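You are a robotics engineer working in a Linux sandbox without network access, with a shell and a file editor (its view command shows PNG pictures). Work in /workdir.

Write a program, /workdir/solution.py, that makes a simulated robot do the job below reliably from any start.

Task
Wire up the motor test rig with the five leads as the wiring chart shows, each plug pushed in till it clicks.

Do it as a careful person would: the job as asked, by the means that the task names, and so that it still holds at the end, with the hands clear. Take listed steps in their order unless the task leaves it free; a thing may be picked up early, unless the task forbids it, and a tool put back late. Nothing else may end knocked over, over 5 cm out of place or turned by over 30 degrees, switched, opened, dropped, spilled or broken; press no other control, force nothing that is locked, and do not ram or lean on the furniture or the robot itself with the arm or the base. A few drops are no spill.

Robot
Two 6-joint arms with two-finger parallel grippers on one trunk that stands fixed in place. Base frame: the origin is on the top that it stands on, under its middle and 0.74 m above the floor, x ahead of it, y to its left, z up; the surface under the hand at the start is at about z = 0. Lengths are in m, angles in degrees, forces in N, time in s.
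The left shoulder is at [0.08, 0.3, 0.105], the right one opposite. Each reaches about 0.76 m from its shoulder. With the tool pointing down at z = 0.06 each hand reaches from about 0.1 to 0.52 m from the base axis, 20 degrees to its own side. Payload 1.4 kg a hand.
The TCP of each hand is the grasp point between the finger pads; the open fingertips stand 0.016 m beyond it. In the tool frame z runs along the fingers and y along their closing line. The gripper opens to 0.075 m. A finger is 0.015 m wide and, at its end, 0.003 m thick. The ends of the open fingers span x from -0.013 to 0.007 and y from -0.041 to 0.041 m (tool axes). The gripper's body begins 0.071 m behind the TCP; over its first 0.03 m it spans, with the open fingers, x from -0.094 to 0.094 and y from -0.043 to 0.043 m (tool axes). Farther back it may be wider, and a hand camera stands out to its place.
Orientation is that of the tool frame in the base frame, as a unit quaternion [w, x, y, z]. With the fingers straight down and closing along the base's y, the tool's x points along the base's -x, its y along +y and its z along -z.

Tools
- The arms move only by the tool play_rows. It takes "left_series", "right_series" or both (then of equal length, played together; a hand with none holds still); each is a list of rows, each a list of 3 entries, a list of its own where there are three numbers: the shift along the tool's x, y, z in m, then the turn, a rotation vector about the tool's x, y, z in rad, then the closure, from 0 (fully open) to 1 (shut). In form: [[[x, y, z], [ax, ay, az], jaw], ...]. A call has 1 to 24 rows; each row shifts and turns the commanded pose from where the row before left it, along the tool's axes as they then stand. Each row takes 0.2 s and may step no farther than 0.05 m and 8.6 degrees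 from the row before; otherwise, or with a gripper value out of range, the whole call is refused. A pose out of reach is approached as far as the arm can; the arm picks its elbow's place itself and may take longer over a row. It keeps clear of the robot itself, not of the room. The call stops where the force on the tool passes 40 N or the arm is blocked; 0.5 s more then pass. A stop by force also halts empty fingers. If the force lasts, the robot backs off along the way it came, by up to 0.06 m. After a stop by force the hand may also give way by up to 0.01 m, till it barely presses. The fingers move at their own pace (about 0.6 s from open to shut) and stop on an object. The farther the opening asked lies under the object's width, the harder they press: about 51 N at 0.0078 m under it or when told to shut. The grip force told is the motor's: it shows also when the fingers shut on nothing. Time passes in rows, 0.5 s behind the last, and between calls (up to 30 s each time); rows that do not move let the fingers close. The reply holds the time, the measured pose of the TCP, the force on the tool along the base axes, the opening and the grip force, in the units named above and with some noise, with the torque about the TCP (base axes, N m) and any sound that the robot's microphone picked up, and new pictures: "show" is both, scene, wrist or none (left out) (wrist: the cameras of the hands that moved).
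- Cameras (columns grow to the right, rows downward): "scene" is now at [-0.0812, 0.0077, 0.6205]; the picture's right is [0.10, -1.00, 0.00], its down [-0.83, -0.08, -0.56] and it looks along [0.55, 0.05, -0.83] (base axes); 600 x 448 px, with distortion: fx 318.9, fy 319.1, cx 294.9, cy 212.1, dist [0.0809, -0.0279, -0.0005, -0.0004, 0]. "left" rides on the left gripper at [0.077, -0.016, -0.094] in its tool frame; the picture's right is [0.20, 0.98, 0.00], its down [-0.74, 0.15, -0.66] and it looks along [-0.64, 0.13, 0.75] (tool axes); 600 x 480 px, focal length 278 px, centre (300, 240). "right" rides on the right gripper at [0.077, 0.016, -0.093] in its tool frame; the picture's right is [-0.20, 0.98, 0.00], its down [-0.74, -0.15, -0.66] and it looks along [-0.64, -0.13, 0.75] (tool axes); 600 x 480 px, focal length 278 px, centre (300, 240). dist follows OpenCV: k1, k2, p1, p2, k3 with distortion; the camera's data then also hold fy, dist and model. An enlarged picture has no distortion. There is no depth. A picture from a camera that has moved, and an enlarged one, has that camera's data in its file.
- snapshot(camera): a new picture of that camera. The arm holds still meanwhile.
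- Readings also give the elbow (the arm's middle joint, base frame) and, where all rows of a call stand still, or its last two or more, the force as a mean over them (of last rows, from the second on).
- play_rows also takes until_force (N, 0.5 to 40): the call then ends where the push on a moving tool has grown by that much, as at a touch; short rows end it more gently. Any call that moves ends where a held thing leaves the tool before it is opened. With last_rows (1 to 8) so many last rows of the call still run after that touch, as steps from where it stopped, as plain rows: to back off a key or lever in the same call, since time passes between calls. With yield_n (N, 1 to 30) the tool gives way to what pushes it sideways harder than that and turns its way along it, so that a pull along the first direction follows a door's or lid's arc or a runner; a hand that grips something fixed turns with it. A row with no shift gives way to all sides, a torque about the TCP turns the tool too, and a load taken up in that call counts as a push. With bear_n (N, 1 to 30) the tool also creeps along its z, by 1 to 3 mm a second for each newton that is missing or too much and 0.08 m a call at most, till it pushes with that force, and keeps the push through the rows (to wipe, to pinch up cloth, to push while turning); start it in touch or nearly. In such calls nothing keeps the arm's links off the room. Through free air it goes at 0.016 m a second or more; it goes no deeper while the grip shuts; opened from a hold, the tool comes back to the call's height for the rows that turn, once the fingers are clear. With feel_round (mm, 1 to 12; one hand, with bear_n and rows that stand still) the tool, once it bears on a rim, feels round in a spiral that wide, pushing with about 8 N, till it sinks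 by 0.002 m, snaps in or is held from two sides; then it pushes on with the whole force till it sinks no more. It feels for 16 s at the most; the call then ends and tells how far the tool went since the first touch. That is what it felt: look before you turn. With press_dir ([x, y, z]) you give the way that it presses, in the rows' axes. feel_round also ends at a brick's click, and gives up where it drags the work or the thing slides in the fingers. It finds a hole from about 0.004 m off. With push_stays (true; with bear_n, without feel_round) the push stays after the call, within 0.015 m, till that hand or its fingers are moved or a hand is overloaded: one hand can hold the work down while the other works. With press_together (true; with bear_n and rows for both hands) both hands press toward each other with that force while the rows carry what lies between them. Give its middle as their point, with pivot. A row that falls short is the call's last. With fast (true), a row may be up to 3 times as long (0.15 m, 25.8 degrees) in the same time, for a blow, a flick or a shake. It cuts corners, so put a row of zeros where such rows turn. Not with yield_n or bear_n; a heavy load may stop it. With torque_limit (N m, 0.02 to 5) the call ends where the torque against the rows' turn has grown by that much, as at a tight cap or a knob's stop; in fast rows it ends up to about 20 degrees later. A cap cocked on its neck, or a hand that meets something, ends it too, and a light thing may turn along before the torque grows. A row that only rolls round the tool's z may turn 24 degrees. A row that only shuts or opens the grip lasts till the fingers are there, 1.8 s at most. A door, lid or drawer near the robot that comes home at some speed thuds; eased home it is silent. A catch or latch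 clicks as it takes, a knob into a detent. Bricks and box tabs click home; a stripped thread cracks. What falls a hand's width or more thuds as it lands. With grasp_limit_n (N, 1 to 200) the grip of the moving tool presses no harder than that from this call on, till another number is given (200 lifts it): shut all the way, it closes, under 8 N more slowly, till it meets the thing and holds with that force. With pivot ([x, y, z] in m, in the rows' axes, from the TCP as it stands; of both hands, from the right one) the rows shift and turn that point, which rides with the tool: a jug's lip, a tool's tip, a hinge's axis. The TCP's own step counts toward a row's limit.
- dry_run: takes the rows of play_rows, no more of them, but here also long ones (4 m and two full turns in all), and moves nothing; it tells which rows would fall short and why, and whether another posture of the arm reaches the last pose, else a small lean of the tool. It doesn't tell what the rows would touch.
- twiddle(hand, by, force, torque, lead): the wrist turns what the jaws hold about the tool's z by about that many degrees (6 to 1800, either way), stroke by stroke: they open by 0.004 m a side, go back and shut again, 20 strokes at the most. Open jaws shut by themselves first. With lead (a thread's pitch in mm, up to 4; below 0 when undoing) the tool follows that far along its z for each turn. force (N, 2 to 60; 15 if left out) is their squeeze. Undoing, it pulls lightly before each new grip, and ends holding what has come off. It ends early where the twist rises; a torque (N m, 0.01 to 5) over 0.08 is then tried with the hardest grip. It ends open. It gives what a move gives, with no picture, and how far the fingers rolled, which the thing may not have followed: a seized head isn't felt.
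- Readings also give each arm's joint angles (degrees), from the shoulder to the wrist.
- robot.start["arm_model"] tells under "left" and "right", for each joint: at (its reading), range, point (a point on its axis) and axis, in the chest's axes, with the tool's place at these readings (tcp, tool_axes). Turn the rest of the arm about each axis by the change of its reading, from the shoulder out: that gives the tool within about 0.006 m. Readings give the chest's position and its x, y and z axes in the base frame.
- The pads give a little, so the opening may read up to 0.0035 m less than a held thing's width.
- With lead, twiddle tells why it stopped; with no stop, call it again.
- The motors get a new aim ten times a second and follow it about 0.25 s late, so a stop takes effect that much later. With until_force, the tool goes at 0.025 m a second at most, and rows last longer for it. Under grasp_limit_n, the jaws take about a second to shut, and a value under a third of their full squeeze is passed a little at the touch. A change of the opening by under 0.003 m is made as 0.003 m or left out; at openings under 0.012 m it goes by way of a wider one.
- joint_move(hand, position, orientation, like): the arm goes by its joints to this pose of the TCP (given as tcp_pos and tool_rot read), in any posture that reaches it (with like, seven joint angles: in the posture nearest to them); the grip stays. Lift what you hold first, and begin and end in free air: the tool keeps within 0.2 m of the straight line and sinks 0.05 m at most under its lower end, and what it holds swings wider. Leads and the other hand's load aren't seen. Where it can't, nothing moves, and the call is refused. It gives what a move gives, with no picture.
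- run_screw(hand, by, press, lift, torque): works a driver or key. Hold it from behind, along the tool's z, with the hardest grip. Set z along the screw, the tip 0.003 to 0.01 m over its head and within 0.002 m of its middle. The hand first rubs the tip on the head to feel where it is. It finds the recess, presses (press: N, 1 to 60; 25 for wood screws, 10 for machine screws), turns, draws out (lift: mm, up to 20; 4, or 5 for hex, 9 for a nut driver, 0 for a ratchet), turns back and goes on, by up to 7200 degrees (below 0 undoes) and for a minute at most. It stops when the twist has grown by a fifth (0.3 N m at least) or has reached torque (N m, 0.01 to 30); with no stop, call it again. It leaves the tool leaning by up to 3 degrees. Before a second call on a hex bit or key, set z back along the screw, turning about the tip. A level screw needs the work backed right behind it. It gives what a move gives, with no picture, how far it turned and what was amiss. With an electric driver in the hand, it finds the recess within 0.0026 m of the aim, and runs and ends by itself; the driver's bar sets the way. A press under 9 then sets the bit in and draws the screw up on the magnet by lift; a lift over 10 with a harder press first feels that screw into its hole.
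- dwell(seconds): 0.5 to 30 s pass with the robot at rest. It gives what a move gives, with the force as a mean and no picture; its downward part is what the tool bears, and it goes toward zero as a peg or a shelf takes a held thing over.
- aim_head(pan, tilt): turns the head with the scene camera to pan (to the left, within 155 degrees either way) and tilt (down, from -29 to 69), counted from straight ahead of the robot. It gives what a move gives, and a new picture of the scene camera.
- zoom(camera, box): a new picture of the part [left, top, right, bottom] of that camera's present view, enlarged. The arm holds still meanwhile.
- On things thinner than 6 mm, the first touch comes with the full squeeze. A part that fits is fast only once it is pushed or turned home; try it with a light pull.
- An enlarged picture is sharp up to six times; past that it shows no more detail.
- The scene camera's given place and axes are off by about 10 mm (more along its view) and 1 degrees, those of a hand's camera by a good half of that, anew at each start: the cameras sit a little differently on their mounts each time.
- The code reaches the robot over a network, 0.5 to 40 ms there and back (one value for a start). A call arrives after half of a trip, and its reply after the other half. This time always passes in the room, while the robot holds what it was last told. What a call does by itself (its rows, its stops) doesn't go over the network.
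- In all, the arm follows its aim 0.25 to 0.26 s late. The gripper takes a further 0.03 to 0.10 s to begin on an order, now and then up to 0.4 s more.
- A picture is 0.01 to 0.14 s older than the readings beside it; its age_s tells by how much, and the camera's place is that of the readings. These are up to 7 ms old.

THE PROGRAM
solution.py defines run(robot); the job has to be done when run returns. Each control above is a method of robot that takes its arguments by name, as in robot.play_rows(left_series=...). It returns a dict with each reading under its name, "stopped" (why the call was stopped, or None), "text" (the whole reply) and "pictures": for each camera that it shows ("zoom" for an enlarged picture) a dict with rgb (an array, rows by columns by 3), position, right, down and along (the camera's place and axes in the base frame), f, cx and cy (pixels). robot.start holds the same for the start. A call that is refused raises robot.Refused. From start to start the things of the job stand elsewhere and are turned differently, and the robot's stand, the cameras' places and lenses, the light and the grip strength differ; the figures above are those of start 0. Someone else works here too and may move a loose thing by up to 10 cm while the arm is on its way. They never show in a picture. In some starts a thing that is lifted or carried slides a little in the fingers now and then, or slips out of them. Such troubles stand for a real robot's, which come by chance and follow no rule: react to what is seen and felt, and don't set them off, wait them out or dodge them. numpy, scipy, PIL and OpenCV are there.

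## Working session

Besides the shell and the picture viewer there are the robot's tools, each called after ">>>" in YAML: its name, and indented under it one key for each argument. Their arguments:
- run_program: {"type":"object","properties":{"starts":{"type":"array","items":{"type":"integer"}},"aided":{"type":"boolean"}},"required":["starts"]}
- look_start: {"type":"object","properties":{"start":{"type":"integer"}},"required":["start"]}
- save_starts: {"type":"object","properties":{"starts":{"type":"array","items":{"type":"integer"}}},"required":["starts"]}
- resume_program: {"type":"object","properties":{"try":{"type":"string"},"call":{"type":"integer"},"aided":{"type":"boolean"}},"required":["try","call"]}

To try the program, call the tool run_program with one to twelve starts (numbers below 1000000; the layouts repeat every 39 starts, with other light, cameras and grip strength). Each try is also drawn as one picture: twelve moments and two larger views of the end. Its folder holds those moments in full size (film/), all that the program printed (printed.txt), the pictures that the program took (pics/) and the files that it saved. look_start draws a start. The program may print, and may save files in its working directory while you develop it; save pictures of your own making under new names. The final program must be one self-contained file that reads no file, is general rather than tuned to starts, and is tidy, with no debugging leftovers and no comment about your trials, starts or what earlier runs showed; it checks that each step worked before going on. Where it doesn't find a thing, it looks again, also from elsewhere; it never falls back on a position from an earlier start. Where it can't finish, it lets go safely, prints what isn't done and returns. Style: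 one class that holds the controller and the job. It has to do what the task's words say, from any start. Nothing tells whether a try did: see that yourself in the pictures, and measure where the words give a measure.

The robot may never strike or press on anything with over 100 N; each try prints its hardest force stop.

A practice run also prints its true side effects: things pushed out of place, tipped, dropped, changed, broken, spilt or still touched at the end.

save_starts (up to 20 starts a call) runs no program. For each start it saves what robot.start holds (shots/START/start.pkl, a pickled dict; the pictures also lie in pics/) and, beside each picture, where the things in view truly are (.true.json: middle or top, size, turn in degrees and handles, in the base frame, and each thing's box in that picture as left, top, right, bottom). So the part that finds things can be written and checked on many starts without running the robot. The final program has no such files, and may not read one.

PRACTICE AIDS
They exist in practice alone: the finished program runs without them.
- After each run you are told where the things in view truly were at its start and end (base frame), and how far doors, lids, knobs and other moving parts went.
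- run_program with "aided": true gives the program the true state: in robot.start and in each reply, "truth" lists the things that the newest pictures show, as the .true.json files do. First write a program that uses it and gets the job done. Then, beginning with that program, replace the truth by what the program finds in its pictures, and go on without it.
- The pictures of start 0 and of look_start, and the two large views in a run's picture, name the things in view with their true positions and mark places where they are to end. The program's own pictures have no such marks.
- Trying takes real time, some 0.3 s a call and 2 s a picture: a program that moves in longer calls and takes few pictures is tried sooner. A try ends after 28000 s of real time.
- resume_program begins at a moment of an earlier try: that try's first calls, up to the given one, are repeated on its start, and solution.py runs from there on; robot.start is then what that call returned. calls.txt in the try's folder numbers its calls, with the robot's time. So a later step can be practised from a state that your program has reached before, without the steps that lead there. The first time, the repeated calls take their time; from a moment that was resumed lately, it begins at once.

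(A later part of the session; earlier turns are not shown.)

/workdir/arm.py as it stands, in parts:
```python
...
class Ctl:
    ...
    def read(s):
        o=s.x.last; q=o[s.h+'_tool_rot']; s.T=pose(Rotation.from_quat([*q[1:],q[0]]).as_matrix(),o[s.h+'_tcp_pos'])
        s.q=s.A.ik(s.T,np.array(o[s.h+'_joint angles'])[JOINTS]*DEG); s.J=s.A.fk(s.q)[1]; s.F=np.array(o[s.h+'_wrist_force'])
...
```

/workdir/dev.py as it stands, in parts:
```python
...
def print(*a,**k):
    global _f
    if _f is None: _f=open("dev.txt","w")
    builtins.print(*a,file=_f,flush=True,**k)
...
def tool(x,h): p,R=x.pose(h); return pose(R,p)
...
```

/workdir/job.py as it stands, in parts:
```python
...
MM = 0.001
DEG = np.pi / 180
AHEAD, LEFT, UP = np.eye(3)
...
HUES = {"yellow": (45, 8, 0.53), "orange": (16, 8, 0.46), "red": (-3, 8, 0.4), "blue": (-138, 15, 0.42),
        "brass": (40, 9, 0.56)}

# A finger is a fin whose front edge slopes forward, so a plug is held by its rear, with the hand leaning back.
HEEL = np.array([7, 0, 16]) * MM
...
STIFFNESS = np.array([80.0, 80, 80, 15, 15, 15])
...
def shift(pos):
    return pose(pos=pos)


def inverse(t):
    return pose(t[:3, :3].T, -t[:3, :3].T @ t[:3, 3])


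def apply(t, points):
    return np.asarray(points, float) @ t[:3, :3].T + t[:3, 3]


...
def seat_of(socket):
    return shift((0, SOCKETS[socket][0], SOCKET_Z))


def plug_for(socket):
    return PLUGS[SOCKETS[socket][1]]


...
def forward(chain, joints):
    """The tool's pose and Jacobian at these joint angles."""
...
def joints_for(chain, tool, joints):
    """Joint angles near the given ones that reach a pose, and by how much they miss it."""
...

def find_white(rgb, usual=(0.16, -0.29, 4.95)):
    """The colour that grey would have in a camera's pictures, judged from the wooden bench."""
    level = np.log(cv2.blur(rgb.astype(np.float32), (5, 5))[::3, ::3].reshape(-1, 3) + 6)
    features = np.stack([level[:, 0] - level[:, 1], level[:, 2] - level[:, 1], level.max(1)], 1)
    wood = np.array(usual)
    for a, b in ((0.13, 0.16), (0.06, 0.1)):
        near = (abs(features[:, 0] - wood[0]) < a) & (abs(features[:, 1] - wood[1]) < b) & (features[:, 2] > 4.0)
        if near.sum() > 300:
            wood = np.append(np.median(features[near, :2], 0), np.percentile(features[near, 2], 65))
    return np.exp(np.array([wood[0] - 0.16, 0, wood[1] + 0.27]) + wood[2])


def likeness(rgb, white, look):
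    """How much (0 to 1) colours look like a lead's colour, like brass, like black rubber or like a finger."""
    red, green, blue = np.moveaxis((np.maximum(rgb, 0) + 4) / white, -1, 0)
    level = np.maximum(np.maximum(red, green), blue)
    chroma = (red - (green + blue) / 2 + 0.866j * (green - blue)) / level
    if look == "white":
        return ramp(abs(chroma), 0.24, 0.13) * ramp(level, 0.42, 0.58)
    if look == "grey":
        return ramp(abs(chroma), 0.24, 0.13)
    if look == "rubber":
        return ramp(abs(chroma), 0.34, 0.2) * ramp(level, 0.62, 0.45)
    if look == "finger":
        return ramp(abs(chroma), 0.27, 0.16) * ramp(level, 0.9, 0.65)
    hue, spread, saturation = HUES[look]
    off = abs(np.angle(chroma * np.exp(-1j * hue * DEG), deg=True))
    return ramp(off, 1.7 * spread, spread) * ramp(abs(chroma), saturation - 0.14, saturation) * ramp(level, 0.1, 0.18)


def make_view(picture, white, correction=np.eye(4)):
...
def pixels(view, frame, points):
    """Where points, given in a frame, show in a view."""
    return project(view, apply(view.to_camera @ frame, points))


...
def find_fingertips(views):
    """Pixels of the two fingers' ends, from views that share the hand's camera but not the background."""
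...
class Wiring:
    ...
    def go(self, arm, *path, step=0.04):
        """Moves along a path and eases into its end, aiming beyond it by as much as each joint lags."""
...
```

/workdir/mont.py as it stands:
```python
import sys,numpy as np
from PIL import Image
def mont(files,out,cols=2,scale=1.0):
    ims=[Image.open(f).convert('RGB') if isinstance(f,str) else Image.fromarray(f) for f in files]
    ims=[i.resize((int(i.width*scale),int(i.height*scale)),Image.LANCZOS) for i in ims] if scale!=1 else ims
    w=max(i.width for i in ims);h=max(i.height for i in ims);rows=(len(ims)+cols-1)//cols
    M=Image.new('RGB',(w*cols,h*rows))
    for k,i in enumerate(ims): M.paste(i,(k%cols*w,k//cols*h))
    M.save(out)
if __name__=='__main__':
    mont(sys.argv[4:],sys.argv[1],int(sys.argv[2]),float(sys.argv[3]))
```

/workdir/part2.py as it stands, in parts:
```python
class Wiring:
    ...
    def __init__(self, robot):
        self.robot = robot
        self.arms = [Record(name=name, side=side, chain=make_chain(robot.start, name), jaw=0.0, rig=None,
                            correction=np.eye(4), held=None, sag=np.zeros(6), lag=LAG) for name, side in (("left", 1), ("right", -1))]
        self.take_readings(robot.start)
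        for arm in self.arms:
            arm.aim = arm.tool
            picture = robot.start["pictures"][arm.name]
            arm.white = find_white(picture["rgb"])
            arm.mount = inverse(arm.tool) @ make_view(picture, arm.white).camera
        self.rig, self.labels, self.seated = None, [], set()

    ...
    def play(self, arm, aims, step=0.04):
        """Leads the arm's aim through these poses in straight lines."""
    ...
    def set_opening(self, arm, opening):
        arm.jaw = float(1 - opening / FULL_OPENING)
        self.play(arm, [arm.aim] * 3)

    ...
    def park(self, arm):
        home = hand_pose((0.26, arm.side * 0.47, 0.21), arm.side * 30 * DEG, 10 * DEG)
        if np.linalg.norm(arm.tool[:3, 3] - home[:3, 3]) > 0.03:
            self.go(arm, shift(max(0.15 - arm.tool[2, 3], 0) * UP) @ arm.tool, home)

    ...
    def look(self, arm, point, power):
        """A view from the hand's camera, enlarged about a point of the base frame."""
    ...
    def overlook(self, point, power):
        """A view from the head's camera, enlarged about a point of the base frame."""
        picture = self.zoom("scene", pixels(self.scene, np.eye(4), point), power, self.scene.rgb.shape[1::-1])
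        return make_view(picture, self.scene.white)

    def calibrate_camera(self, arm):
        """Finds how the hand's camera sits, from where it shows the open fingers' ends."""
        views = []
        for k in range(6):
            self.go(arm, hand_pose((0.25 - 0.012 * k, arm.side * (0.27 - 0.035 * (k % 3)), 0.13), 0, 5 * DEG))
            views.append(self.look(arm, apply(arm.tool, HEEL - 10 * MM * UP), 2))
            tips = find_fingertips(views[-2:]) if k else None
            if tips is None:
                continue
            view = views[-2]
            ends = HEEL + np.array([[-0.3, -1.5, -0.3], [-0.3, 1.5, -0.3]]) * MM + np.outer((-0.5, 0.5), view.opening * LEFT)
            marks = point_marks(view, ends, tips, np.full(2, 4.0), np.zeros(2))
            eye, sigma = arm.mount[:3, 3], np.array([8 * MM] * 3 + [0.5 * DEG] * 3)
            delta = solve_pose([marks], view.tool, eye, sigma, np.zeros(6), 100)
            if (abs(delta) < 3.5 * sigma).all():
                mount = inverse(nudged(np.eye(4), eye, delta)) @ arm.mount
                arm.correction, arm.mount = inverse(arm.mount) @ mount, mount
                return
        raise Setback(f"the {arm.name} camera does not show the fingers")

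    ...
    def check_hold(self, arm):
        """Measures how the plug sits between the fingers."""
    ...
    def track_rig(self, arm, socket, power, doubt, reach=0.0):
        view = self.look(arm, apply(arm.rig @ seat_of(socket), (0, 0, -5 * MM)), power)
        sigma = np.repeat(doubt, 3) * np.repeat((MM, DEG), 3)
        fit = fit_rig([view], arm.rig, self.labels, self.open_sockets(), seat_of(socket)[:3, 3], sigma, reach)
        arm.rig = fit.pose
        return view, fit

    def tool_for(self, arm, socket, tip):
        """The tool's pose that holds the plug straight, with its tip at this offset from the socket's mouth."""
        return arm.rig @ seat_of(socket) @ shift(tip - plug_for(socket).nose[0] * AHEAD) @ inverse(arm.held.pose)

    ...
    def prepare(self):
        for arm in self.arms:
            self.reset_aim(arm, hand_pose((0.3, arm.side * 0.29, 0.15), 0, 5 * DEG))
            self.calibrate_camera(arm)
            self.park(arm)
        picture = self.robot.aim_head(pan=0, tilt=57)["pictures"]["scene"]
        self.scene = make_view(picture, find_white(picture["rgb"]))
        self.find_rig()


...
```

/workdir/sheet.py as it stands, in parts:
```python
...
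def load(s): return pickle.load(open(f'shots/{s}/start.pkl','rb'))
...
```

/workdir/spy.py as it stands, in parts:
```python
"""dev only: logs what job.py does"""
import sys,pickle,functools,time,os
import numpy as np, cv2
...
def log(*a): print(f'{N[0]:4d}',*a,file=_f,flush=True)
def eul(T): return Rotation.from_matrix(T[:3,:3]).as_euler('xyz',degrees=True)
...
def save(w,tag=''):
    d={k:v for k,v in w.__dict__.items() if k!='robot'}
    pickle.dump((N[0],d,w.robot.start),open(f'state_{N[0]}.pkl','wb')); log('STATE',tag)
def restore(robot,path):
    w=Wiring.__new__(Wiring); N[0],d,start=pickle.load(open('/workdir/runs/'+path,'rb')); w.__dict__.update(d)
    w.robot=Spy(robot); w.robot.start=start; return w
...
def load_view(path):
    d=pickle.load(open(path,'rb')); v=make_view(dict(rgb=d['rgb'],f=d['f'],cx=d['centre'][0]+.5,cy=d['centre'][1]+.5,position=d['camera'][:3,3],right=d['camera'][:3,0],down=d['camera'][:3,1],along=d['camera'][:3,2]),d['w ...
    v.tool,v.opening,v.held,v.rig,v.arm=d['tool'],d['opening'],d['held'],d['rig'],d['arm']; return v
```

>>> run_program:
  starts: [0]
  aided: true

```text
start 0: the program crashed; ended at 18 s after 19 calls; force stops 0; side effects: none; picture: runs/018_start0/film.png
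truly, at the start (base frame, m): yellow lead middle [0.213, 0.294, 0.003]; yellow plug middle [0.311, 0.276, 0.006], turned -115.0 degrees; yellow plug middle [0.288, 0.229, 0.006], turned -115.0 degrees; orange lead middle [0.239, 0.114, 0.003]; orange plug middle [0.341, 0.141, 0.006], turned -83.0 degrees; orange plug middle [0.328, 0.093, 0.006], turned -87.0 degrees; white lead middle [0.252, 0.032, 0.003]; white plug middle [0.35, 0.04, 0.005], turned -101.0 degrees; white plug middle [0.344, -0.008, 0.005], turned -98.0 degrees; blue lead middle [0.233, -0.132, 0.003]; blue plug middle [0.314, -0.073, 0.006], turned -68.0 degrees; blue plug middle [0.333, -0.121, 0.006], turned -68.0 degrees; red lead middle [0.248, -0.228, 0.003]; red plug middle [0.339, -0.187, 0.006], turned -80.0 degrees; red plug middle [0.347, -0.238, 0.006], turned -80.0 degrees; scrap tray middle [0.357, -0.42, 0.015], turned -90.0 degrees
truly, at the end (base frame, m): yellow lead middle [0.213, 0.294, 0.003]; yellow plug middle [0.311, 0.276, 0.006], turned -115.0 degrees; yellow plug middle [0.288, 0.229, 0.006], turned -115.0 degrees; orange lead middle [0.239, 0.114, 0.003]; orange plug middle [0.341, 0.141, 0.006], turned -83.0 degrees; orange plug middle [0.328, 0.093, 0.006], turned -87.0 degrees; white lead middle [0.252, 0.032, 0.003]; white plug middle [0.35, 0.04, 0.005], turned -101.0 degrees; white plug middle [0.344, -0.008, 0.005], turned -98.0 degrees; blue lead middle [0.233, -0.132, 0.003]; blue plug middle [0.314, -0.073, 0.006], turned -68.0 degrees; blue plug middle [0.333, -0.121, 0.006], turned -68.0 degrees; red lead middle [0.248, -0.228, 0.003]; red plug middle [0.339, -0.187, 0.006], turned -80.0 degrees; red plug middle [0.347, -0.238, 0.006], turned -80.0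 degrees; scrap tray middle [0.357, -0.42, 0.015], turned -90.0 degrees
Traceback (most recent call last):
  File "solution.py", line 4, in run
    w=Wiring(Spy(robot)); w.prepare(); save(w)
                          ~~~~~~~~~^^
  File "/workdir/job.py", line 865, in prepare
    self.calibrate_camera(arm)
    ~~~~~~~~~~~~~~~~~~~~~^^^^^
  File "/workdir/spy.py", line 27, in w
    r=fn(*a,**k); after(r,*a,**k); return r
  File "/workdir/job.py", line 755, in calibrate_camera
    raise Setback(f"the {arm.name} camera does not show the fingers")
job.Setback: the right camera does not show the fingers
```

```bash
cd /workdir && cat runs/018_start0/dev.txt
```

```text
   2   go left [250. 270. 130.] miss [-0.6 -0.5  0.2  0.1 -0.6  0.1] F [1.6 0.  0.7] w 75.0 sag [-0.1  0.3 -0.2  0.2 -0.1 -0.2] lag [0.3 1.  0.8 0.7 0.7 0.6]
   4   go left [238. 235. 130.] miss [-0.5  1.9 -0.4  0.1  0.1  0. ] F [1.7 0.9 0.5] w 75.0 sag [ 0.   0.3 -0.2  0.1 -0.1 -0. ] lag [0.4 1.  0.8 0.7 0.6 0.6]
   5 mount left [ 85.7 -12.2 -99.6] [ 0.   0.1 -0.1]
   6   go left [260. 470. 210.] miss [ 1.1 -0.5 -1.6 -0.5  0.4 -0.1] F [-1.4 -2.  -2.1] w 75.0 sag [-0.   0.1 -0.1  0.  -0.1 -0. ] lag [0.4 0.9 0.8 0.7 0.6 0.7]
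   8   go right [ 250. -270.  130.] miss [-0.8 -1.1  0.7  0.1 -0.3 -0.2] F [ 1.3 -0.6  1.3] w 75.0 sag [ 0.2  0.2 -0.1 -0.   0.   0.1] lag [0.4 1.1 0.9 0.8 0.7 0.7]
  10   go right [ 238. -235.  130.] miss [-2.6 -0.6 -0.8 -0.2  0.1  0.1] F [ 1.5 -1.1 -1. ] w 75.0 sag [ 0.1  0.2 -0.3 -0.  -0.1  0. ] lag [0.4 1.1 0.8 0.8 0.7 0.7]
  12   go right [ 226. -200.  130.] miss [ 0.3  0.3 -1.8 -0.5  0.6  0.1] F [-1.  -1.4 -1.2] w 75.0 sag [-0.  -0.2 -0.3 -0.  -0.1 -0. ] lag [0.3 0.9 0.7 0.8 0.7 0.6]
  14   go right [ 214. -270.  130.] miss [ 0.1  0.9  2.3  0.1 -0.3  0.1] F [0.6 1.  0.8] w 75.0 sag [-0.1 -0.1 -0.1 -0.1 -0.1 -0.1] lag [0.4 0.9 0.8 0.7 0.6 0.7]
  16   go right [ 202. -235.  130.] miss [-0.4 -1.   1.2  0.2 -0.5  0. ] F [0.5 0.7 1. ] w 75.0 sag [ 0.  -0.1 -0.1 -0.1 -0.1  0.1] lag [0.5 0.9 0.8 0.7 0.7 0.7]
  18   go right [ 190. -200.  130.] miss [ 0.3 -1.3 -1.1 -0.2  0.2  0.1] F [-1.3 -1.7 -1.8] w 75.0 sag [ 0.1 -0.1 -0.2 -0.1 -0.1  0.2] lag [0.5 0.8 0.8 0.7 0.6 0.8]
```

```bash
cd /workdir && cat > t2.py <<'E'
import glob,os
os.chdir('/tmp'); import sys; sys.path.insert(0,'/workdir')
from spy import *
from mont import mont
ims=[]
for f in sorted(glob.glob('/workdir/runs/018_start0/views/*.pkl'))[:4]+sorted(glob.glob('/workdir/runs/017_start11/views/*.pkl'))[1:4:2]:
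    v=load_view(f); c=(v.soft+4)/v.white; lv=c.max(-1); ch=abs(c[...,0]-(c[...,1]+c[...,2])/2+0.866j*(c[...,1]-c[...,2]))/lv
    ims+= [v.rgb.astype(np.uint8),np.dstack([np.clip(ch*500,0,255)]*3).astype(np.uint8),np.dstack([np.clip(lv*250,0,255)]*3).astype(np.uint8)]
    P=np.array([HEEL+(0,s*0.04,-0.012) for s in (-1,1)]); u=pixels(v,v.tool,P).astype(int); print(v.white,[ (round(float(ch[b,a]),2),round(float(lv[b,a]),2)) for a,b in u],np.percentile(ch,[5,25,50]).round(2).tolist(),np.percentile(lv,[5,25,50]).round(2).tolist())
mont(ims,'/workdir/m.png',6,0.4)
E
python3 t2.py
```

```text
[141.4 141.8 136.7] [(0.19, 0.27), (0.34, 0.89)] [0.06, 0.24, 0.32] [0.22, 0.61, 0.85]
[141.4 141.8 136.7] [(0.2, 0.28), (0.32, 0.9)] [0.06, 0.27, 0.32] [0.22, 0.57, 0.86]
[129.2 142.3 156.9] [(0.75, 0.81), (0.8, 1.23)] [0.34, 0.47, 0.5] [0.32, 0.68, 0.95]
[129.2 142.3 156.9] [(0.54, 0.82), (0.46, 1.04)] [0.34, 0.47, 0.5] [0.3, 0.59, 0.93]
[152.  157.5 162.2] [(0.17, 0.26), (0.18, 0.25)] [0.08, 0.28, 0.31] [0.19, 0.53, 0.87]
[146.  151.6 148.3] [(0.72, 0.7), (0.34, 0.96)] [0.08, 0.28, 0.31] [0.28, 0.65, 0.98]
```

View /workdir/m.png

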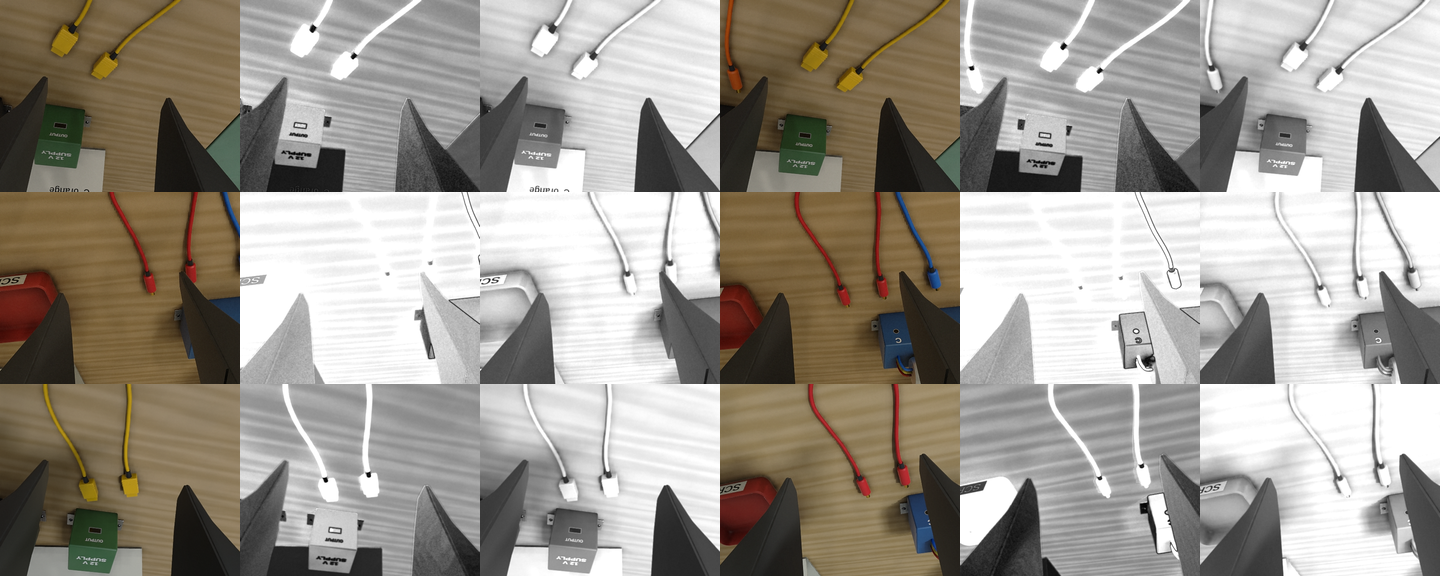

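```bash
cd /workdir && python3 - <<'E'
s=open('part1.py').read()
a=s.index('def find_white'); b=s.index('def likeness')
s=s[:a]+'''def find_white(bench):
    """The colour that grey would have in a camera's pictures, judged from a patch that mostly shows the bench."""
    level = np.log(cv2.blur(bench.astype(np.float32), (5, 5)).reshape(-1, 3) + 6)
    return np.exp(np.median(level - level[:, 1:2], 0) - WOOD + np.percentile(level[:, 0], 65))


'''+s[b:]
s=s.replace('''        "brass": (40, 9, 0.56)}
''','''        "brass": (40, 9, 0.56)}
WOOD = np.array([0.16, 0, -0.27])
''')
open('part1.py','w').write(s)
s=open('part2.py').read()
s=s.replace('''            picture = robot.start["pictures"][arm.name]
            arm.white = find_white(picture["rgb"])
            arm.mount = inverse(arm.tool) @ make_view(picture, arm.white).camera
''','''            arm.mount = inverse(arm.tool) @ make_view(robot.start["pictures"][arm.name], arm.white).camera
''').replace("held=None, sag","white=None, held=None, sag")
s=s.replace('''            tips = find_fingertips(views[-2:]) if k else None
''','''            arm.white = views[-1].white = find_white(views[0].rgb[:200])
            tips = find_fingertips(views[-2:]) if k else None
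''')
s=s.replace('find_white(picture["rgb"]))','find_white(picture["rgb"][220:340, 160:440]))')
open('part2.py','w').write(s)
s=open('spy.py').read()
a=s.index("d['white'] if 'white' in d"); b=s.index("\n",a)
s=s[:a]+"find_white(pickle.load(open([f for f in sorted(glob.glob(os.path.dirname(path)+'/*.pkl'))][0 if d['arm']=='left' else 2],'rb'))['rgb'][:200]) if d.get('white') is None else d['white'])"+s[b:]
s=s.replace("import sys,pickle","import sys,glob,pickle")
open('spy.py','w').write(s)
E
cat part1.py part2.py > job.py; python3 t1.py | awk '{printf "%s ", $4}'
```

```text
0.06 0.96 0.39 0.84 0.86 0.22 0.41 0.92 0.96 0.89 0.92 0.91 0.88 0.95 0.92 0.82 0.82 0.86 0.90 0.89 0.94 0.89 0.88 0.87 0.78 0.96 0.94 0.88 0.93 0.91 0.86 0.90 0.96 0.35 0.85 
```

>>> run_program:
  starts: [0]
  aided: true

```text
start 0: the program ran to its end; ended at 30 s after 37 calls; force stops 0; side effects: rig orange lead a is still touched; picture: runs/019_start0/film.png
truly, at the start (base frame, m): yellow lead middle [0.213, 0.294, 0.003]; yellow plug middle [0.311, 0.276, 0.006], turned -115.0 degrees; yellow plug middle [0.288, 0.229, 0.006], turned -115.0 degrees; orange lead middle [0.239, 0.114, 0.003]; orange plug middle [0.341, 0.141, 0.006], turned -83.0 degrees; orange plug middle [0.328, 0.093, 0.006], turned -87.0 degrees; white lead middle [0.252, 0.032, 0.003]; white plug middle [0.35, 0.04, 0.005], turned -101.0 degrees; white plug middle [0.344, -0.008, 0.005], turned -98.0 degrees; blue lead middle [0.233, -0.132, 0.003]; blue plug middle [0.314, -0.073, 0.006], turned -68.0 degrees; blue plug middle [0.333, -0.121, 0.006], turned -68.0 degrees; red lead middle [0.248, -0.228, 0.003]; red plug middle [0.339, -0.187, 0.006], turned -80.0 degrees; red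 plug middle [0.347, -0.238, 0.006], turned -80.0 degrees; scrap tray middle [0.357, -0.42, 0.015], turned -90.0 degrees
truly, at the end (base frame, m): yellow lead middle [0.213, 0.294, 0.003]; yellow plug middle [0.311, 0.276, 0.006], turned -115.0 degrees; yellow plug middle [0.288, 0.229, 0.006], turned -115.0 degrees; orange lead middle [0.252, 0.08, 0.024]; orange plug middle [0.351, 0.043, 0.029], turned -90.0 degrees; orange plug middle [0.329, 0.087, 0.006], turned -85.0 degrees; white lead middle [0.252, 0.031, 0.003]; white plug middle [0.35, 0.04, 0.005], turned -101.0 degrees; white plug middle [0.344, -0.008, 0.005], turned -98.0 degrees; blue lead middle [0.233, -0.132, 0.003]; blue plug middle [0.314, -0.073, 0.006], turned -68.0 degrees; blue plug middle [0.333, -0.121, 0.006], turned -68.0 degrees; red lead middle [0.248, -0.228, 0.003]; red plug middle [0.339, -0.187, 0.006], turned -80.0 degrees; red plug middle [0.347, -0.238, 0.006], turned -80.0 degrees; wheel nut middle [0.347, -0.6, 0.094], turned -90.0 degrees
```

```bash
cd /workdir && tail -19 runs/019_start0/dev.txt
```

```text
  20 STATE 
  23 ['[-55.8  21.6   5.4][0.  1.5 2.7]', '[-43.7  70.9   5.5][0.1 1.8 7. ]']
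  24   go left [302.  132.9  76.9] miss [-1.5 -1.9 -1.5 -0.   0.6 -0.4] F [ 1.3 -0.4  0.7] w 26.5 sag [ 0.  -0.2 -0.1 -0.1 -0.   0. ] lag [0.5 0.8 0.8 0.7 0.7 0.6]
  25     plug orange 0.90 [343.4 140.9   1.3][-0.   3.1  5.6] in grip [ 19.1   5.  -62. ][-0.   2.5 -0.6]
  25     plug orange 0.90 [328.4  92.4   3.7][0.1 3.7 1.2] in grip [ -1.  -41.6 -59.8][ 0.2  3.  -5. ]
  25     plug orange 0.12 [328.2 140.3   0.6][ 0.2 -2.7 16.6] in grip [  4.    6.1 -62.8][ 0.1 -3.4 10.4]
  26   go left [318.2 138.4  28. ] miss [ 0.4  0.   0.8 -0.1  0.   0.1] F [-0.5  0.1  1. ] w 26.5 sag [ 0.  -0.2 -0.  -0.1  0.   0. ] lag [0.4 0.8 0.9 0.7 0.7 0.6]
  27     plug orange 0.94 [345.8 142.5   1.8][0.  2.5 5.6] in grip [  3.7   1.5 -14.1][-0.1 -0.5 -0. ]
  28   go left [320.5 140.   14.8] miss [0.2 0.6 0.3 0.  0.2 0.1] F [-1.6 -0.2  3.9] w 26.5 sag [ 0.  -0.2 -0.  -0.1  0.   0. ] lag [0.4 0.8 0.9 0.7 0.7 0.6]
  29     plug orange 0.97 [346.1 143.2   1.8][-0.   2.4  5.5] in grip [ 1.1 -0.1 -0.7][-0.1 -0.3 -0.1]
  31   go left [321.8 139.8  54.9] miss [ 0.1 -0.5 -0.1 -0.1 -0.  -0. ] F [-0.4  0.3 -1.3] w 10.5 sag [ 0.  -0.2 -0.  -0.1  0.   0. ] lag [0.4 0.8 0.9 0.8 0.7 0.6]
  32     plug orange 0.97 [346.  141.7  42.1][-0.3  1.7  5.1] in grip [-0.1 -0.2 -0.3][ 0.  -0.6 -0.4]
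  32 STATE 
  33   go left [290.8  37.2  51.4] miss [-2.2 -1.1  0.1 -0.5  1.  -0.8] F [-0.2 -0.2  0.5] w 10.5 sag [ 0.1 -0.1 -0.  -0.1  0.   0.3] lag [0.4 0.9 0.9 0.8 0.7 0.5]
  34     rig [389.2  70.8  -5.3][-0.8  2.  -1.1] rims mAmSsOtAtCtPtS labels mAmSsOtAtCtPtS
  35   go left [333.1  44.5  38.4] miss [-0.4 -0.   0.6 -0.1  0.1  0.2] F [-1.9  2.2 -0.3] w 10.5 sag [ 0.1 -0.1  0.  -0.2  0.   0.2] lag [0.4 0.9 0.8 0.8 0.7 0.6]
  36     plug orange 0.96 [357.7  44.3  25.8][-0.9  1.9 -0.9] in grip [ 0.5 -0.1 -0.4][ 0.  -0.7 -0.4]
  37     rig [389.9  71.4  -3.6][-1.   1.7 -1.3] rims tAtCtPtS labels tAtCtPtS
  37 STATE 
```

```bash
cd /workdir && cat > ex.py <<'E'
from spy import *
def tipof(w,arm,socket,power=2):
    view,fit=w.track_rig(arm,socket,power,(2,0.7))
    T=inverse(arm.rig@seat_of(socket))@view.tool@arm.held.pose
    t=apply(T,plug_for(socket).nose[0]*AHEAD)
    log('TIP',np.round(t*1e3,2).tolist(),eul(T),'F',arm.force,'c-q',(joints_for(arm.chain,arm.aim,arm.joints)[0]-arm.joints)/DEG); return t
def readtip(w,arm,socket,tag=''):
    T=inverse(arm.rig@seat_of(socket))@arm.tool@arm.held.pose
    t=apply(T,plug_for(socket).nose[0]*AHEAD)
    log('   read',tag,np.round(t*1e3,2).tolist(),eul(T),'F',arm.force,'q',np.round(arm.joints/DEG,2).tolist()); return t
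def jt(w,arm,socket):
    T,J=forward(arm.chain,arm.joints); r=T[:3,:3]@apply(arm.held.pose,plug_for(socket).nose[0]*AHEAD)
    Jv=J[:3]+np.cross(J[3:].T,r).T
    R=arm.rig[:3,:3].T
    return np.vstack([R@Jv,R@J[3:]])
def cmd(w,arm,cs): w.play(arm,[forward(arm.chain,c)[0] for c in cs])
E
cat > solution.py <<'E'
import sys; sys.path.insert(0,'/workdir')
from ex import *
def run(robot):
    w=restore(robot,'019_start0/state_37.pkl'); arm=w.arms[0]; S='tester C'
    w.go(arm,w.tool_for(arm,S,np.array([-8,0,2.])*MM)); tipof(w,arm,S)
    w.go(arm,w.tool_for(arm,S,np.array([-1,0,1.8])*MM)); tipof(w,arm,S); save(w)
    J=jt(w,arm,S); log(np.round(J[:3]*DEG*1e3,2))
    q=arm.joints.copy()
    press=J[:3].T@np.array([3.5,0,0])/STIFFNESS
    wr=np.zeros(6); wr[3:5]=np.linalg.solve(J[:2,3:5],[0,1])
    fw=np.zeros(6); fw[3:5]=np.linalg.solve(J[:2,3:5],[1,0])
    log('side',wr*MM/DEG,J[:3]@wr,'fw',fw*MM/DEG,J[:3]@fw)
    c=q+arm.sag+press+fw*1.5*MM+arm.lag*np.array([0,0,0,1,0,0])*np.sign(fw)
    cmd(w,arm,[c,c]); readtip(w,arm,S); tipof(w,arm,S)
    down=np.zeros(6); down[1]=-np.sign(J[2,1])
    c=c+down*arm.lag*0.8
    cmd(w,arm,[c,c]); readtip(w,arm,S); tipof(w,arm,S)
    y=0
    for k in range(10):
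        y1=(6*MM)*(-1)**k; rows=[]
        for s in (0.25,0.5,0.75,1):
            rows.append(c+wr*(y+(y1-y)*s)+down*(k+s)*0.5*MM/abs(J[2,1]))
        y=y1; cmd(w,arm,rows); readtip(w,arm,S,k); tipof(w,arm,S)
    save(w)
E
```

```text
(no output)
```

>>> resume_program:
  try: "runs/019_start0"
  call: 37
  aided: true

```text
start 0: the program ran to its end; ended at 48 s after 28 calls; force stops 0; side effects: rig orange lead a is still touched; picture: runs/020_start0/film.png
truly, at the start (base frame, m): yellow lead middle [0.213, 0.294, 0.003]; yellow plug middle [0.311, 0.276, 0.006], turned -115.0 degrees; yellow plug middle [0.288, 0.229, 0.006], turned -115.0 degrees; orange lead middle [0.239, 0.114, 0.003]; orange plug middle [0.341, 0.141, 0.006], turned -83.0 degrees; orange plug middle [0.328, 0.093, 0.006], turned -87.0 degrees; white lead middle [0.252, 0.032, 0.003]; white plug middle [0.35, 0.04, 0.005], turned -101.0 degrees; white plug middle [0.344, -0.008, 0.005], turned -98.0 degrees; blue lead middle [0.233, -0.132, 0.003]; blue plug middle [0.314, -0.073, 0.006], turned -68.0 degrees; blue plug middle [0.333, -0.121, 0.006], turned -68.0 degrees; red lead middle [0.248, -0.228, 0.003]; red plug middle [0.339, -0.187, 0.006], turned -80.0 degrees; red plug middle [0.347, -0.238, 0.006], turned -80.0 degrees; scrap tray middle [0.357, -0.42, 0.015], turned -90.0 degrees
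truly, at the end (base frame, m): yellow lead middle [0.213, 0.294, 0.003]; yellow plug middle [0.311, 0.276, 0.006], turned -115.0 degrees; yellow plug middle [0.288, 0.229, 0.006], turned -115.0 degrees; orange lead middle [0.264, 0.076, 0.031]; orange plug middle [0.376, 0.043, 0.036], turned -90.0 degrees; orange plug middle [0.33, 0.085, 0.006], turned -83.0 degrees; white lead middle [0.252, 0.031, 0.003]; white plug middle [0.35, 0.04, 0.005], turned -101.0 degrees; white plug middle [0.344, -0.008, 0.005], turned -98.0 degrees; blue lead middle [0.233, -0.132, 0.003]; blue plug middle [0.314, -0.073, 0.006], turned -68.0 degrees; blue plug middle [0.333, -0.121, 0.006], turned -68.0 degrees; red lead middle [0.248, -0.228, 0.003]; red plug middle [0.339, -0.187, 0.006], turned -80.0 degrees; red plug middle [0.347, -0.238, 0.006], turned -80.0 degrees; wheel nut middle [0.347, -0.6, 0.094], turned -90.0 degrees
```

```bash
cd /workdir && d=$(ls -d runs/* | tail -1); echo $d; cat $d/dev.txt | cut -c1-200
```

```text
runs/020_start0
  38   go left [347.1  45.2  46.8] miss [-1.  -0.   0.8 -0.1  0.1  0.1] F [-2.   2.1  0.2] w 10.5 sag [ 0.1 -0.  -0.  -0.3  0.   0. ] lag [0.4 0.9 0.8 0.8 0.7 0.6]
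  39     rig [389.9  71.9  -3.2][-1.1  1.3 -1.5] rims tAtPtS labels tAtCtPtS
  39 TIP [-9.62, -0.05, 2.17] [0.1 0.4 0.4] F [-2.   2.1  0.2] c-q [-0.4  0.9 -0.9  0.4 -0.6 -0.7]
  40   go left [353.7  45.7  46.6] miss [ 0.8  0.4  0.   0.  -0.2  0. ] F [-1.4  1.9 -0.9] w 10.5 sag [ 0.1 -0.  -0.  -0.3  0.   0.1] lag [0.4 0.9 0.9 0.7 0.7 0.6]
  41     rig [390.1  71.8  -2.9][-1.1  1.2 -1.6] rims tAtBtPtS labels tAtCtPtS
  41 TIP [-1.4, 0.87, 1.45] [ 0.1 -0.1  0.1] F [-1.4  1.9 -0.9] c-q [-0.3  0.9 -0.9 -0.9 -0.5 -0.5]
  41 STATE 
  41 [[-4.3 -0.8 -4.  -3.1  2.   0. ]
 [-5.9  1.   4.   3.   2.6 -0.3]
 [-0.2 -6.9 -5.7 -1.5  0.9  0. ]]
  41 side [0.  0.  0.  0.1 0.2 0. ] [-0.  1. -0.] fw [ 0.   0.   0.  -0.2  0.2  0. ] [1.  0.  0.5]
  42    read  [1.75, -0.46, 2.75] [-0.3 -0.5  0.2] F [-3.3  1.5 -1.3] q [44.38, 15.14, 106.4, 36.0, 108.27, 40.13]
  43     rig [390.8  72.   -2.5][-1.1  1.4 -1.3] rims tAtBtPtS labels tAtCtPtS
  43 TIP [0.02, -0.37, 2.16] [-0.2 -0.7 -0.1] F [-3.3  1.5 -1.3] c-q [-0.4 -0.1 -0.7 -3.1  1.8  0.1]
  44    read  [0.73, -0.66, 2.17] [-0.2 -0.7 -0.1] F [-2.5  0.3 -0.6] q [44.44, 15.22, 106.33, 36.08, 108.38, 40.19]
  45     rig [390.7  71.9  -2.7][-1.   1.4 -1.3] rims tAtBtPtS labels tAtCtPtS
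  45 TIP [0.04, -0.38, 2.15] [-0.2 -0.7 -0.1] F [-2.5  0.3 -0.6] c-q [-0.5  0.6 -0.6 -3.2  1.7 -0. ]
  46    read 0 [1.12, -0.14, 2.07] [-0.2 -0.7 -0.2] F [-3.9  0.6  0.3] q [44.35, 15.2, 106.43, 35.95, 108.32, 39.99]
  47     rig [390.9  72.3  -2.6][-1.   1.3 -1.3] rims tAtBtPtS labels tAtCtPtS
  47 TIP [0.22, -0.17, 1.96] [-0.2 -0.7 -0. ] F [-3.9  0.6  0.3] c-q [-0.4  0.7 -0.7 -2.2  3.1  0.2]
  48    read 1 [0.97, -0.68, 1.01] [-0.5 -0.4 -0.1] F [-2.6  1.6 -1.2] q [44.26, 15.35, 106.41, 35.92, 108.08, 40.08]
  49     rig [390.7  71.8  -2.8][-1.1  1.4 -1.3] rims tAtBtPtS labels tAtCtPtS
  49 TIP [0.21, -0.05, 1.01] [-0.2 -0.5 -0. ] F [-2.6  1.6 -1.2] c-q [-0.3  0.6 -0.7 -3.9  0.7  0.1]
  50    read 2 [1.71, 0.22, 1.1] [-0.1 -0.7 -0. ] F [-2.9  0.2 -0.1] q [44.33, 15.4, 106.42, 35.85, 108.42, 40.07]
  51     rig [390.8  72.3  -2.5][-1.   1.4 -1.3] rims tAtBtPtS labels tAtCtPtS
  51 TIP [0.71, -0.0, 0.96] [-0.2 -0.7  0. ] F [-2.9  0.2 -0.1] c-q [-0.4  0.6 -0.7 -2.1  3.   0.1]
  52    read 3 [1.48, -0.55, 0.72] [-0.4 -0.6  0. ] F [-2.8  1.5  1.2] q [44.3, 15.43, 106.37, 35.89, 108.27, 40.19]
  53     rig [390.7  71.9  -2.6][-1.1  1.4 -1.3] rims tAtBtPtS labels tAtCtPtS
  53 TIP [0.87, -0.06, 0.95] [-0.2 -0.6 -0. ] F [-2.8  1.5  1.2] c-q [-0.3  0.7 -0.6 -3.8  0.5 -0. ]
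  54    read 4 [1.76, 0.22, 0.79] [-0.1 -0.7 -0.1] F [-2.8  0.8  0.6] q [44.3, 15.41, 106.44, 35.82, 108.41, 40.05]
  55     rig [390.7  72.3  -2.5][-1.   1.5 -1.3] rims tAtBtPtS labels tAtCtPtS
  55 TIP [1.08, -0.02, 0.95] [-0.2 -0.8  0.1] F [-2.8  0.8  0.6] c-q [-0.3  0.8 -0.7 -2.1  3.   0.1]
  56    read 5 [1.73, -0.54, 0.63] [-0.4 -0.8  0. ] F [-3.6  2.1  0.7] q [44.31, 15.41, 106.47, 35.73, 108.35, 40.18]
  57     rig [390.5  71.9  -2.6][-1.   1.6 -1.3] rims tAtBtPtS labels tAtCtPtS
  57 TIP [1.17, -0.06, 0.92] [-0.2 -0.9  0. ] F [-3.6  2.1  0.7] c-q [-0.3  0.8 -0.7 -3.7  0.4  0. ]
  58    read 6 [2.13, 0.39, 0.77] [-0.  -0.9 -0. ] F [-3.5  1.3  1.1] q [44.3, 15.51, 106.32, 35.91, 108.49, 40.04]
  59     rig [390.7  72.4  -2.6][-0.9  1.5 -1.2] rims tAtBtPtS labels tAtCtPtS
  59 TIP [1.26, -0.03, 0.91] [-0.2 -0.8  0. ] F [-3.5  1.3  1.1] c-q [-0.3  0.8 -0.6 -2.2  2.9  0.1]
  60    read 7 [1.91, -0.74, 0.78] [-0.4 -0.8 -0. ] F [-4.   2.2  1.6] q [44.3, 15.46, 106.41, 35.74, 108.35, 40.17]
  61     rig [390.5  71.8  -2.7][-1.1  1.4 -1.3] rims tAtBtPtS labels tAtCtPtS
  61 TIP [1.34, -0.06, 0.91] [-0.2 -0.8  0. ] F [-4.   2.2  1.6] c-q [-0.3  0.9 -0.7 -3.7  0.4  0. ]
  62    read 8 [2.58, 0.2, 1.11] [-0.1 -0.8  0.1] F [-4.   1.5  0. ] q [44.29, 15.6, 106.14, 36.02, 108.51, 40.15]
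  63     rig [390.6  72.4  -2.7][-0.9  1.4 -1.2] rims tAtBtPtS labels tAtCtPtS
  63 TIP [1.44, -0.03, 0.9] [-0.1 -0.8  0.1] F [-4.   1.5  0. ] c-q [-0.3  0.9 -0.4 -2.3  2.9  0. ]
  64    read 9 [2.47, -0.78, 0.92] [-0.3 -0.7  0. ] F [-4.1  3.3  1.5] q [44.3, 15.59, 106.21, 35.89, 108.43, 40.17]
  65     rig [390.4  72.   -2.8][-1.   1.5 -1.3] rims tAtBtPtS labels tAtCtPtS
  65 TIP [1.53, -0.06, 0.85] [-0.1 -0.8  0. ] F [-4.1  3.3  1.5] c-q [-0.3  0.9 -0.5 -3.8  0.3  0. ]
  65 STATE 
```

```bash
cd /workdir && cat > solution.py <<'E'
import sys; sys.path.insert(0,'/workdir')
from ex import *
def run(robot):
    w=restore(robot,'020_start0/state_65.pkl'); arm=w.arms[0]; S='tester C'
    for F in (4,6,8,10,13,16,19,22,25,28):
        J=jt(w,arm,S); way=np.linalg.solve(J,[1,0,0,0,0,0])
        c=arm.joints+way*1.5*MM+arm.sag+arm.lag*np.tanh(way/0.5)+J[0]*F/STIFFNESS
        cmd(w,arm,[c,c,c]); readtip(w,arm,S,F); t=tipof(w,arm,S)
        if w.clicked: break
    save(w)
    w.check_hold(arm); tipof(w,arm,S)
    cmd(w,arm,[arm.joints+arm.sag]*2); readtip(w,arm,S,F); tipof(w,arm,S); w.check_hold(arm)
    w.set_opening(arm,0.022); w.check_hold(arm); tipof(w,arm,S)
    w.go(arm,shift((-0.025,0,0.025))@arm.tool); w.look(arm,apply(arm.rig@seat_of(S),(-0.01,0,0)),4)
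    w.park(arm); w.overlook(apply(w.rig@seat_of(S),(-0.01,0,0)),6)
E
```

```text
(no output)
```

>>> resume_program:
  try: "runs/020_start0"
  call: 65
  aided: true

```text
start 0: the program ran to its end; ended at 69 s after 32 calls; force stops 0; side effects: none; picture: runs/021_start0/film.png
truly, at the start (base frame, m): yellow lead middle [0.213, 0.294, 0.003]; yellow plug middle [0.311, 0.276, 0.006], turned -115.0 degrees; yellow plug middle [0.288, 0.229, 0.006], turned -115.0 degrees; orange lead middle [0.239, 0.114, 0.003]; orange plug middle [0.341, 0.141, 0.006], turned -83.0 degrees; orange plug middle [0.328, 0.093, 0.006], turned -87.0 degrees; white lead middle [0.252, 0.032, 0.003]; white plug middle [0.35, 0.04, 0.005], turned -101.0 degrees; white plug middle [0.344, -0.008, 0.005], turned -98.0 degrees; blue lead middle [0.233, -0.132, 0.003]; blue plug middle [0.314, -0.073, 0.006], turned -68.0 degrees; blue plug middle [0.333, -0.121, 0.006], turned -68.0 degrees; red lead middle [0.248, -0.228, 0.003]; red plug middle [0.339, -0.187, 0.006], turned -80.0 degrees; red plug middle [0.347, -0.238, 0.006], turned -80.0 degrees; scrap tray middle [0.357, -0.42, 0.015], turned -90.0 degrees
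truly, at the end (base frame, m): yellow lead middle [0.213, 0.294, 0.003]; yellow plug middle [0.311, 0.276, 0.006], turned -115.0 degrees; yellow plug middle [0.288, 0.229, 0.006], turned -115.0 degrees; orange lead middle [0.268, 0.083, 0.027]; orange plug middle [0.379, 0.044, 0.035], turned -94.0 degrees; orange plug middle [0.332, 0.086, 0.006], turned -80.0 degrees; white lead middle [0.252, 0.031, 0.003]; white plug middle [0.35, 0.04, 0.005], turned -101.0 degrees; white plug middle [0.344, -0.008, 0.005], turned -98.0 degrees; blue lead middle [0.233, -0.132, 0.003]; blue plug middle [0.314, -0.073, 0.006], turned -68.0 degrees; blue plug middle [0.333, -0.121, 0.006], turned -68.0 degrees; red lead middle [0.248, -0.228, 0.003]; red plug middle [0.339, -0.187, 0.006], turned -80.0 degrees; red plug middle [0.347, -0.238, 0.006], turned -80.0 degrees; wheel nut middle [0.347, -0.6, 0.094], turned -90.0 degrees
```

```bash
cd /workdir && d=$(ls -d runs/* | tail -1); echo $d; grep -v " rig " $d/dev.txt | cut -c1-160; ls $d/pics | tail -8
```

```text
runs/021_start0
  66    read 4 [3.6, 0.01, 1.35] [ 0.  -0.4 -0.3] F [-6.5  2.5  1.4] q [44.05, 15.89, 105.61, 36.42, 108.12, 39.66]
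  67 TIP [2.12, -0.04, 0.87] [ 0.  -0.3 -0.3] F [-6.5  2.5  1.4] c-q [-0.9  0.7 -1.2 -3.5  1.4 -0.1]
  68    read 6 [3.91, -0.03, 1.1] [-0.1  0.3 -0.4] F [-6.9  1.6  1.3] q [43.67, 16.22, 104.95, 37.01, 107.5, 39.33]
  69 TIP [2.68, -0.03, 0.88] [ 0.1  0.3 -0.5] F [-6.9  1.6  1.3] c-q [-1.1  0.6 -1.5 -4.9  2.6 -0.3]
  70    read 8 [5.0, -0.46, 1.0] [-0.   0.9 -0.6] F [-7.4  1.8 -0.4] q [43.32, 16.74, 104.05, 37.75, 106.98, 39.02]
  71 TIP [3.76, -0.02, 0.88] [ 0.2  1.1 -0.6] F [-7.4  1.8 -0.4] c-q [-1.5  0.3 -1.6 -6.4  3.4 -0.3]
  72    read 10 [5.43, -0.31, 1.05] [ 0.   1.7 -0.5] F [-10.7   2.6   0.4] q [43.0, 17.16, 103.2, 38.58, 106.51, 38.97]
  73 TIP [4.34, -0.02, 0.83] [ 0.2  1.9 -0.5] F [-10.7   2.6   0.4] c-q [-1.9  0.4 -2.  -7.9  4.2 -0.6]
  74    read 13 [6.15, -0.34, 1.12] [-0.   2.7 -0.6] F [-12.1   1.1  -1.4] q [42.62, 17.61, 102.24, 39.47, 105.81, 38.66]
  75 TIP [4.87, -0.02, 0.82] [ 0.1  2.7 -0.6] F [-12.1   1.1  -1.4] c-q [ -2.4   0.2  -2.4 -10.1   5.8  -0.3]
  76    read 16 [7.0, -0.11, 1.01] [-0.3  3.5 -0.5] F [-14.4   1.4  -0.9] q [42.04, 18.07, 101.36, 40.21, 104.88, 38.53]
  77 TIP [5.39, -0.01, 0.78] [-0.2  3.5 -0.6] F [-14.4   1.4  -0.9] c-q [ -2.7   0.1  -3.  -12.1   7.3  -0.5]
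  78    read 19 [6.99, -0.34, 1.03] [-0.7  4.7 -0.6] F [-17.3   1.6  -2.3] q [41.49, 18.57, 100.28, 41.31, 103.8, 38.37]
  79 TIP [5.52, 0.0, 0.68] [-0.6  4.7 -0.7] F [-17.3   1.6  -2.3] c-q [ -3.3  -0.   -3.3 -14.7   8.8  -0.5]
  80    read 22 [7.04, 0.06, 0.87] [-1.3  5.7 -0.6] F [-19.8   1.2  -1.3] q [40.86, 18.88, 99.56, 42.02, 102.62, 38.33]
  81 TIP [5.67, -0.0, 0.64] [-1.1  5.7 -0.7] F [-19.8   1.2  -1.3] c-q [ -3.7   0.   -4.3 -16.6  10.3  -0.6]
  82    read 25 [7.1, -0.23, 0.89] [-1.6  7.  -0.5] F [-21.4   0.6  -2.8] q [40.28, 19.54, 98.28, 43.29, 101.5, 38.36]
  83 TIP [5.78, -0.04, 0.58] [-1.5  6.9 -0.6] F [-21.4   0.6  -2.8] c-q [ -4.3  -0.4  -4.2 -19.5  11.6  -0.7]
  84    read 28 [7.41, -0.34, 1.03] [-2.1  7.9 -0.4] F [-24.7   1.   -3.5] q [39.71, 20.06, 97.2, 44.31, 100.38, 38.37]
  85 TIP [5.86, -0.08, 0.5] [-2.1  8.  -0.6] F [-24.7   1.   -3.5] c-q [ -4.9  -0.4  -5.  -21.7  13.   -0.6]
  85 STATE 
  86     plug orange 0.93 [391.8  46.2  37. ][-3.6  9.8 -1.3] in grip [-0.6 -0.1 -0.8][ 0.   0.6 -0.3]
  87 TIP [4.66, -0.1, 0.14] [-2.1  9.4 -0.5] F [-24.7   1.   -3.5] c-q [ -4.9  -0.4  -5.  -21.7  13.   -0.6]
  88    read 28 [-0.79, -1.71, -1.67] [-2.1 10.5 -1.3] F [-3.8  0.1  0.3] q [40.0, 19.98, 97.44, 45.0, 99.54, 38.06]
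  89 TIP [-2.23, -1.45, -2.56] [-2.1 10.6 -1.3] F [-3.8  0.1  0.3] c-q [-0.2  0.1 -0.3 -0.9  0.9  0.4]
  90     plug orange 0.96 [385.7  45.   35.7][-3.6 10.9 -2. ] in grip [-0.6 -0.1 -0.7][-0.   0.6 -0.2]
  92     plug orange 0.47 [388.9  45.9  31.4][-3.2 15.7 -1.6] in grip [ 2.2 -0.3 -4.9][0.  5.7 0.3]
  92     plug orange 0.22 [398.3  44.7  35.1][-3.5  0.9 -3.8] in grip [10.9 -1.6  0.4][ 0.2 -8.9 -2.9]
  92     plug orange 0.52 [386.7  45.7  32.7][-3.5  9.8 -3.2] in grip [-0.2 -0.5 -3.9][-0.  -0.1 -1.7]
  92     plug orange 0.22 [397.5  44.8  35.5][-3.4  1.1 -3.5] in grip [10.  -1.5  0.7][ 0.2 -8.7 -2.5]
  92     plug orange 0.53 [387.7  45.8  32.1][-3.4 12.8 -2.6] in grip [ 0.9 -0.5 -4.3][-0.   2.8 -0.9]
  93 TIP [0.12, -0.64, -5.78] [-1.9 12.4 -1.8] F [-0.5  1.  -0.2] c-q [-0.1  0.1 -0.3 -0.8  0.5  0.5]
  94   go left [339.8  47.1  77. ] miss [ 0.5 -1.4 -3.2  0.2  0.5  0.1] F [ 1.4 -1.7  0.5] w 22.5 sag [ 0.1 -0.4  0.2 -0.3  0.1 -0. ] lag [0.4 1.1 0.9 0.7 0.7 0
  96   go left [260. 470. 210.] miss [-4.7 -4.6 -0.4 -0.1  0.1 -0.1] F [ 0.6 -1.  -0.9] w 22.5 sag [ 0.1  0.  -0.3 -0.3  0.1 -0. ] lag [0.4 0.9 0.7 0.7 0.7 0.5]
104_zoom.json
104_zoom.png
105_zoom.json
105_zoom.png
108_zoom.json
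108_zoom.png
110_zoom.json
110_zoom.png
```

```bash
cd /workdir && d=runs/021_start0; ls $d/dbg | tr '\n' ' '; python3 mont.py m.png 3 0.8 $d/dbg/0075_rig.jpg $d/dbg/0086_plug.jpg $d/dbg/0089_rig.jpg $d/dbg/0092_plug.jpg $d/pics/108_zoom.png $d/pics/110_zoom.png
```

```text
0067_rig.jpg 0069_rig.jpg 0071_rig.jpg 0073_rig.jpg 0075_rig.jpg 0077_rig.jpg 0079_rig.jpg 0081_rig.jpg 0083_rig.jpg 0085_rig.jpg 0086_plug.jpg 0087_rig.jpg 0089_rig.jpg 0090_plug.jpg 0092_plug.jpg 0093_rig.jpg 
```

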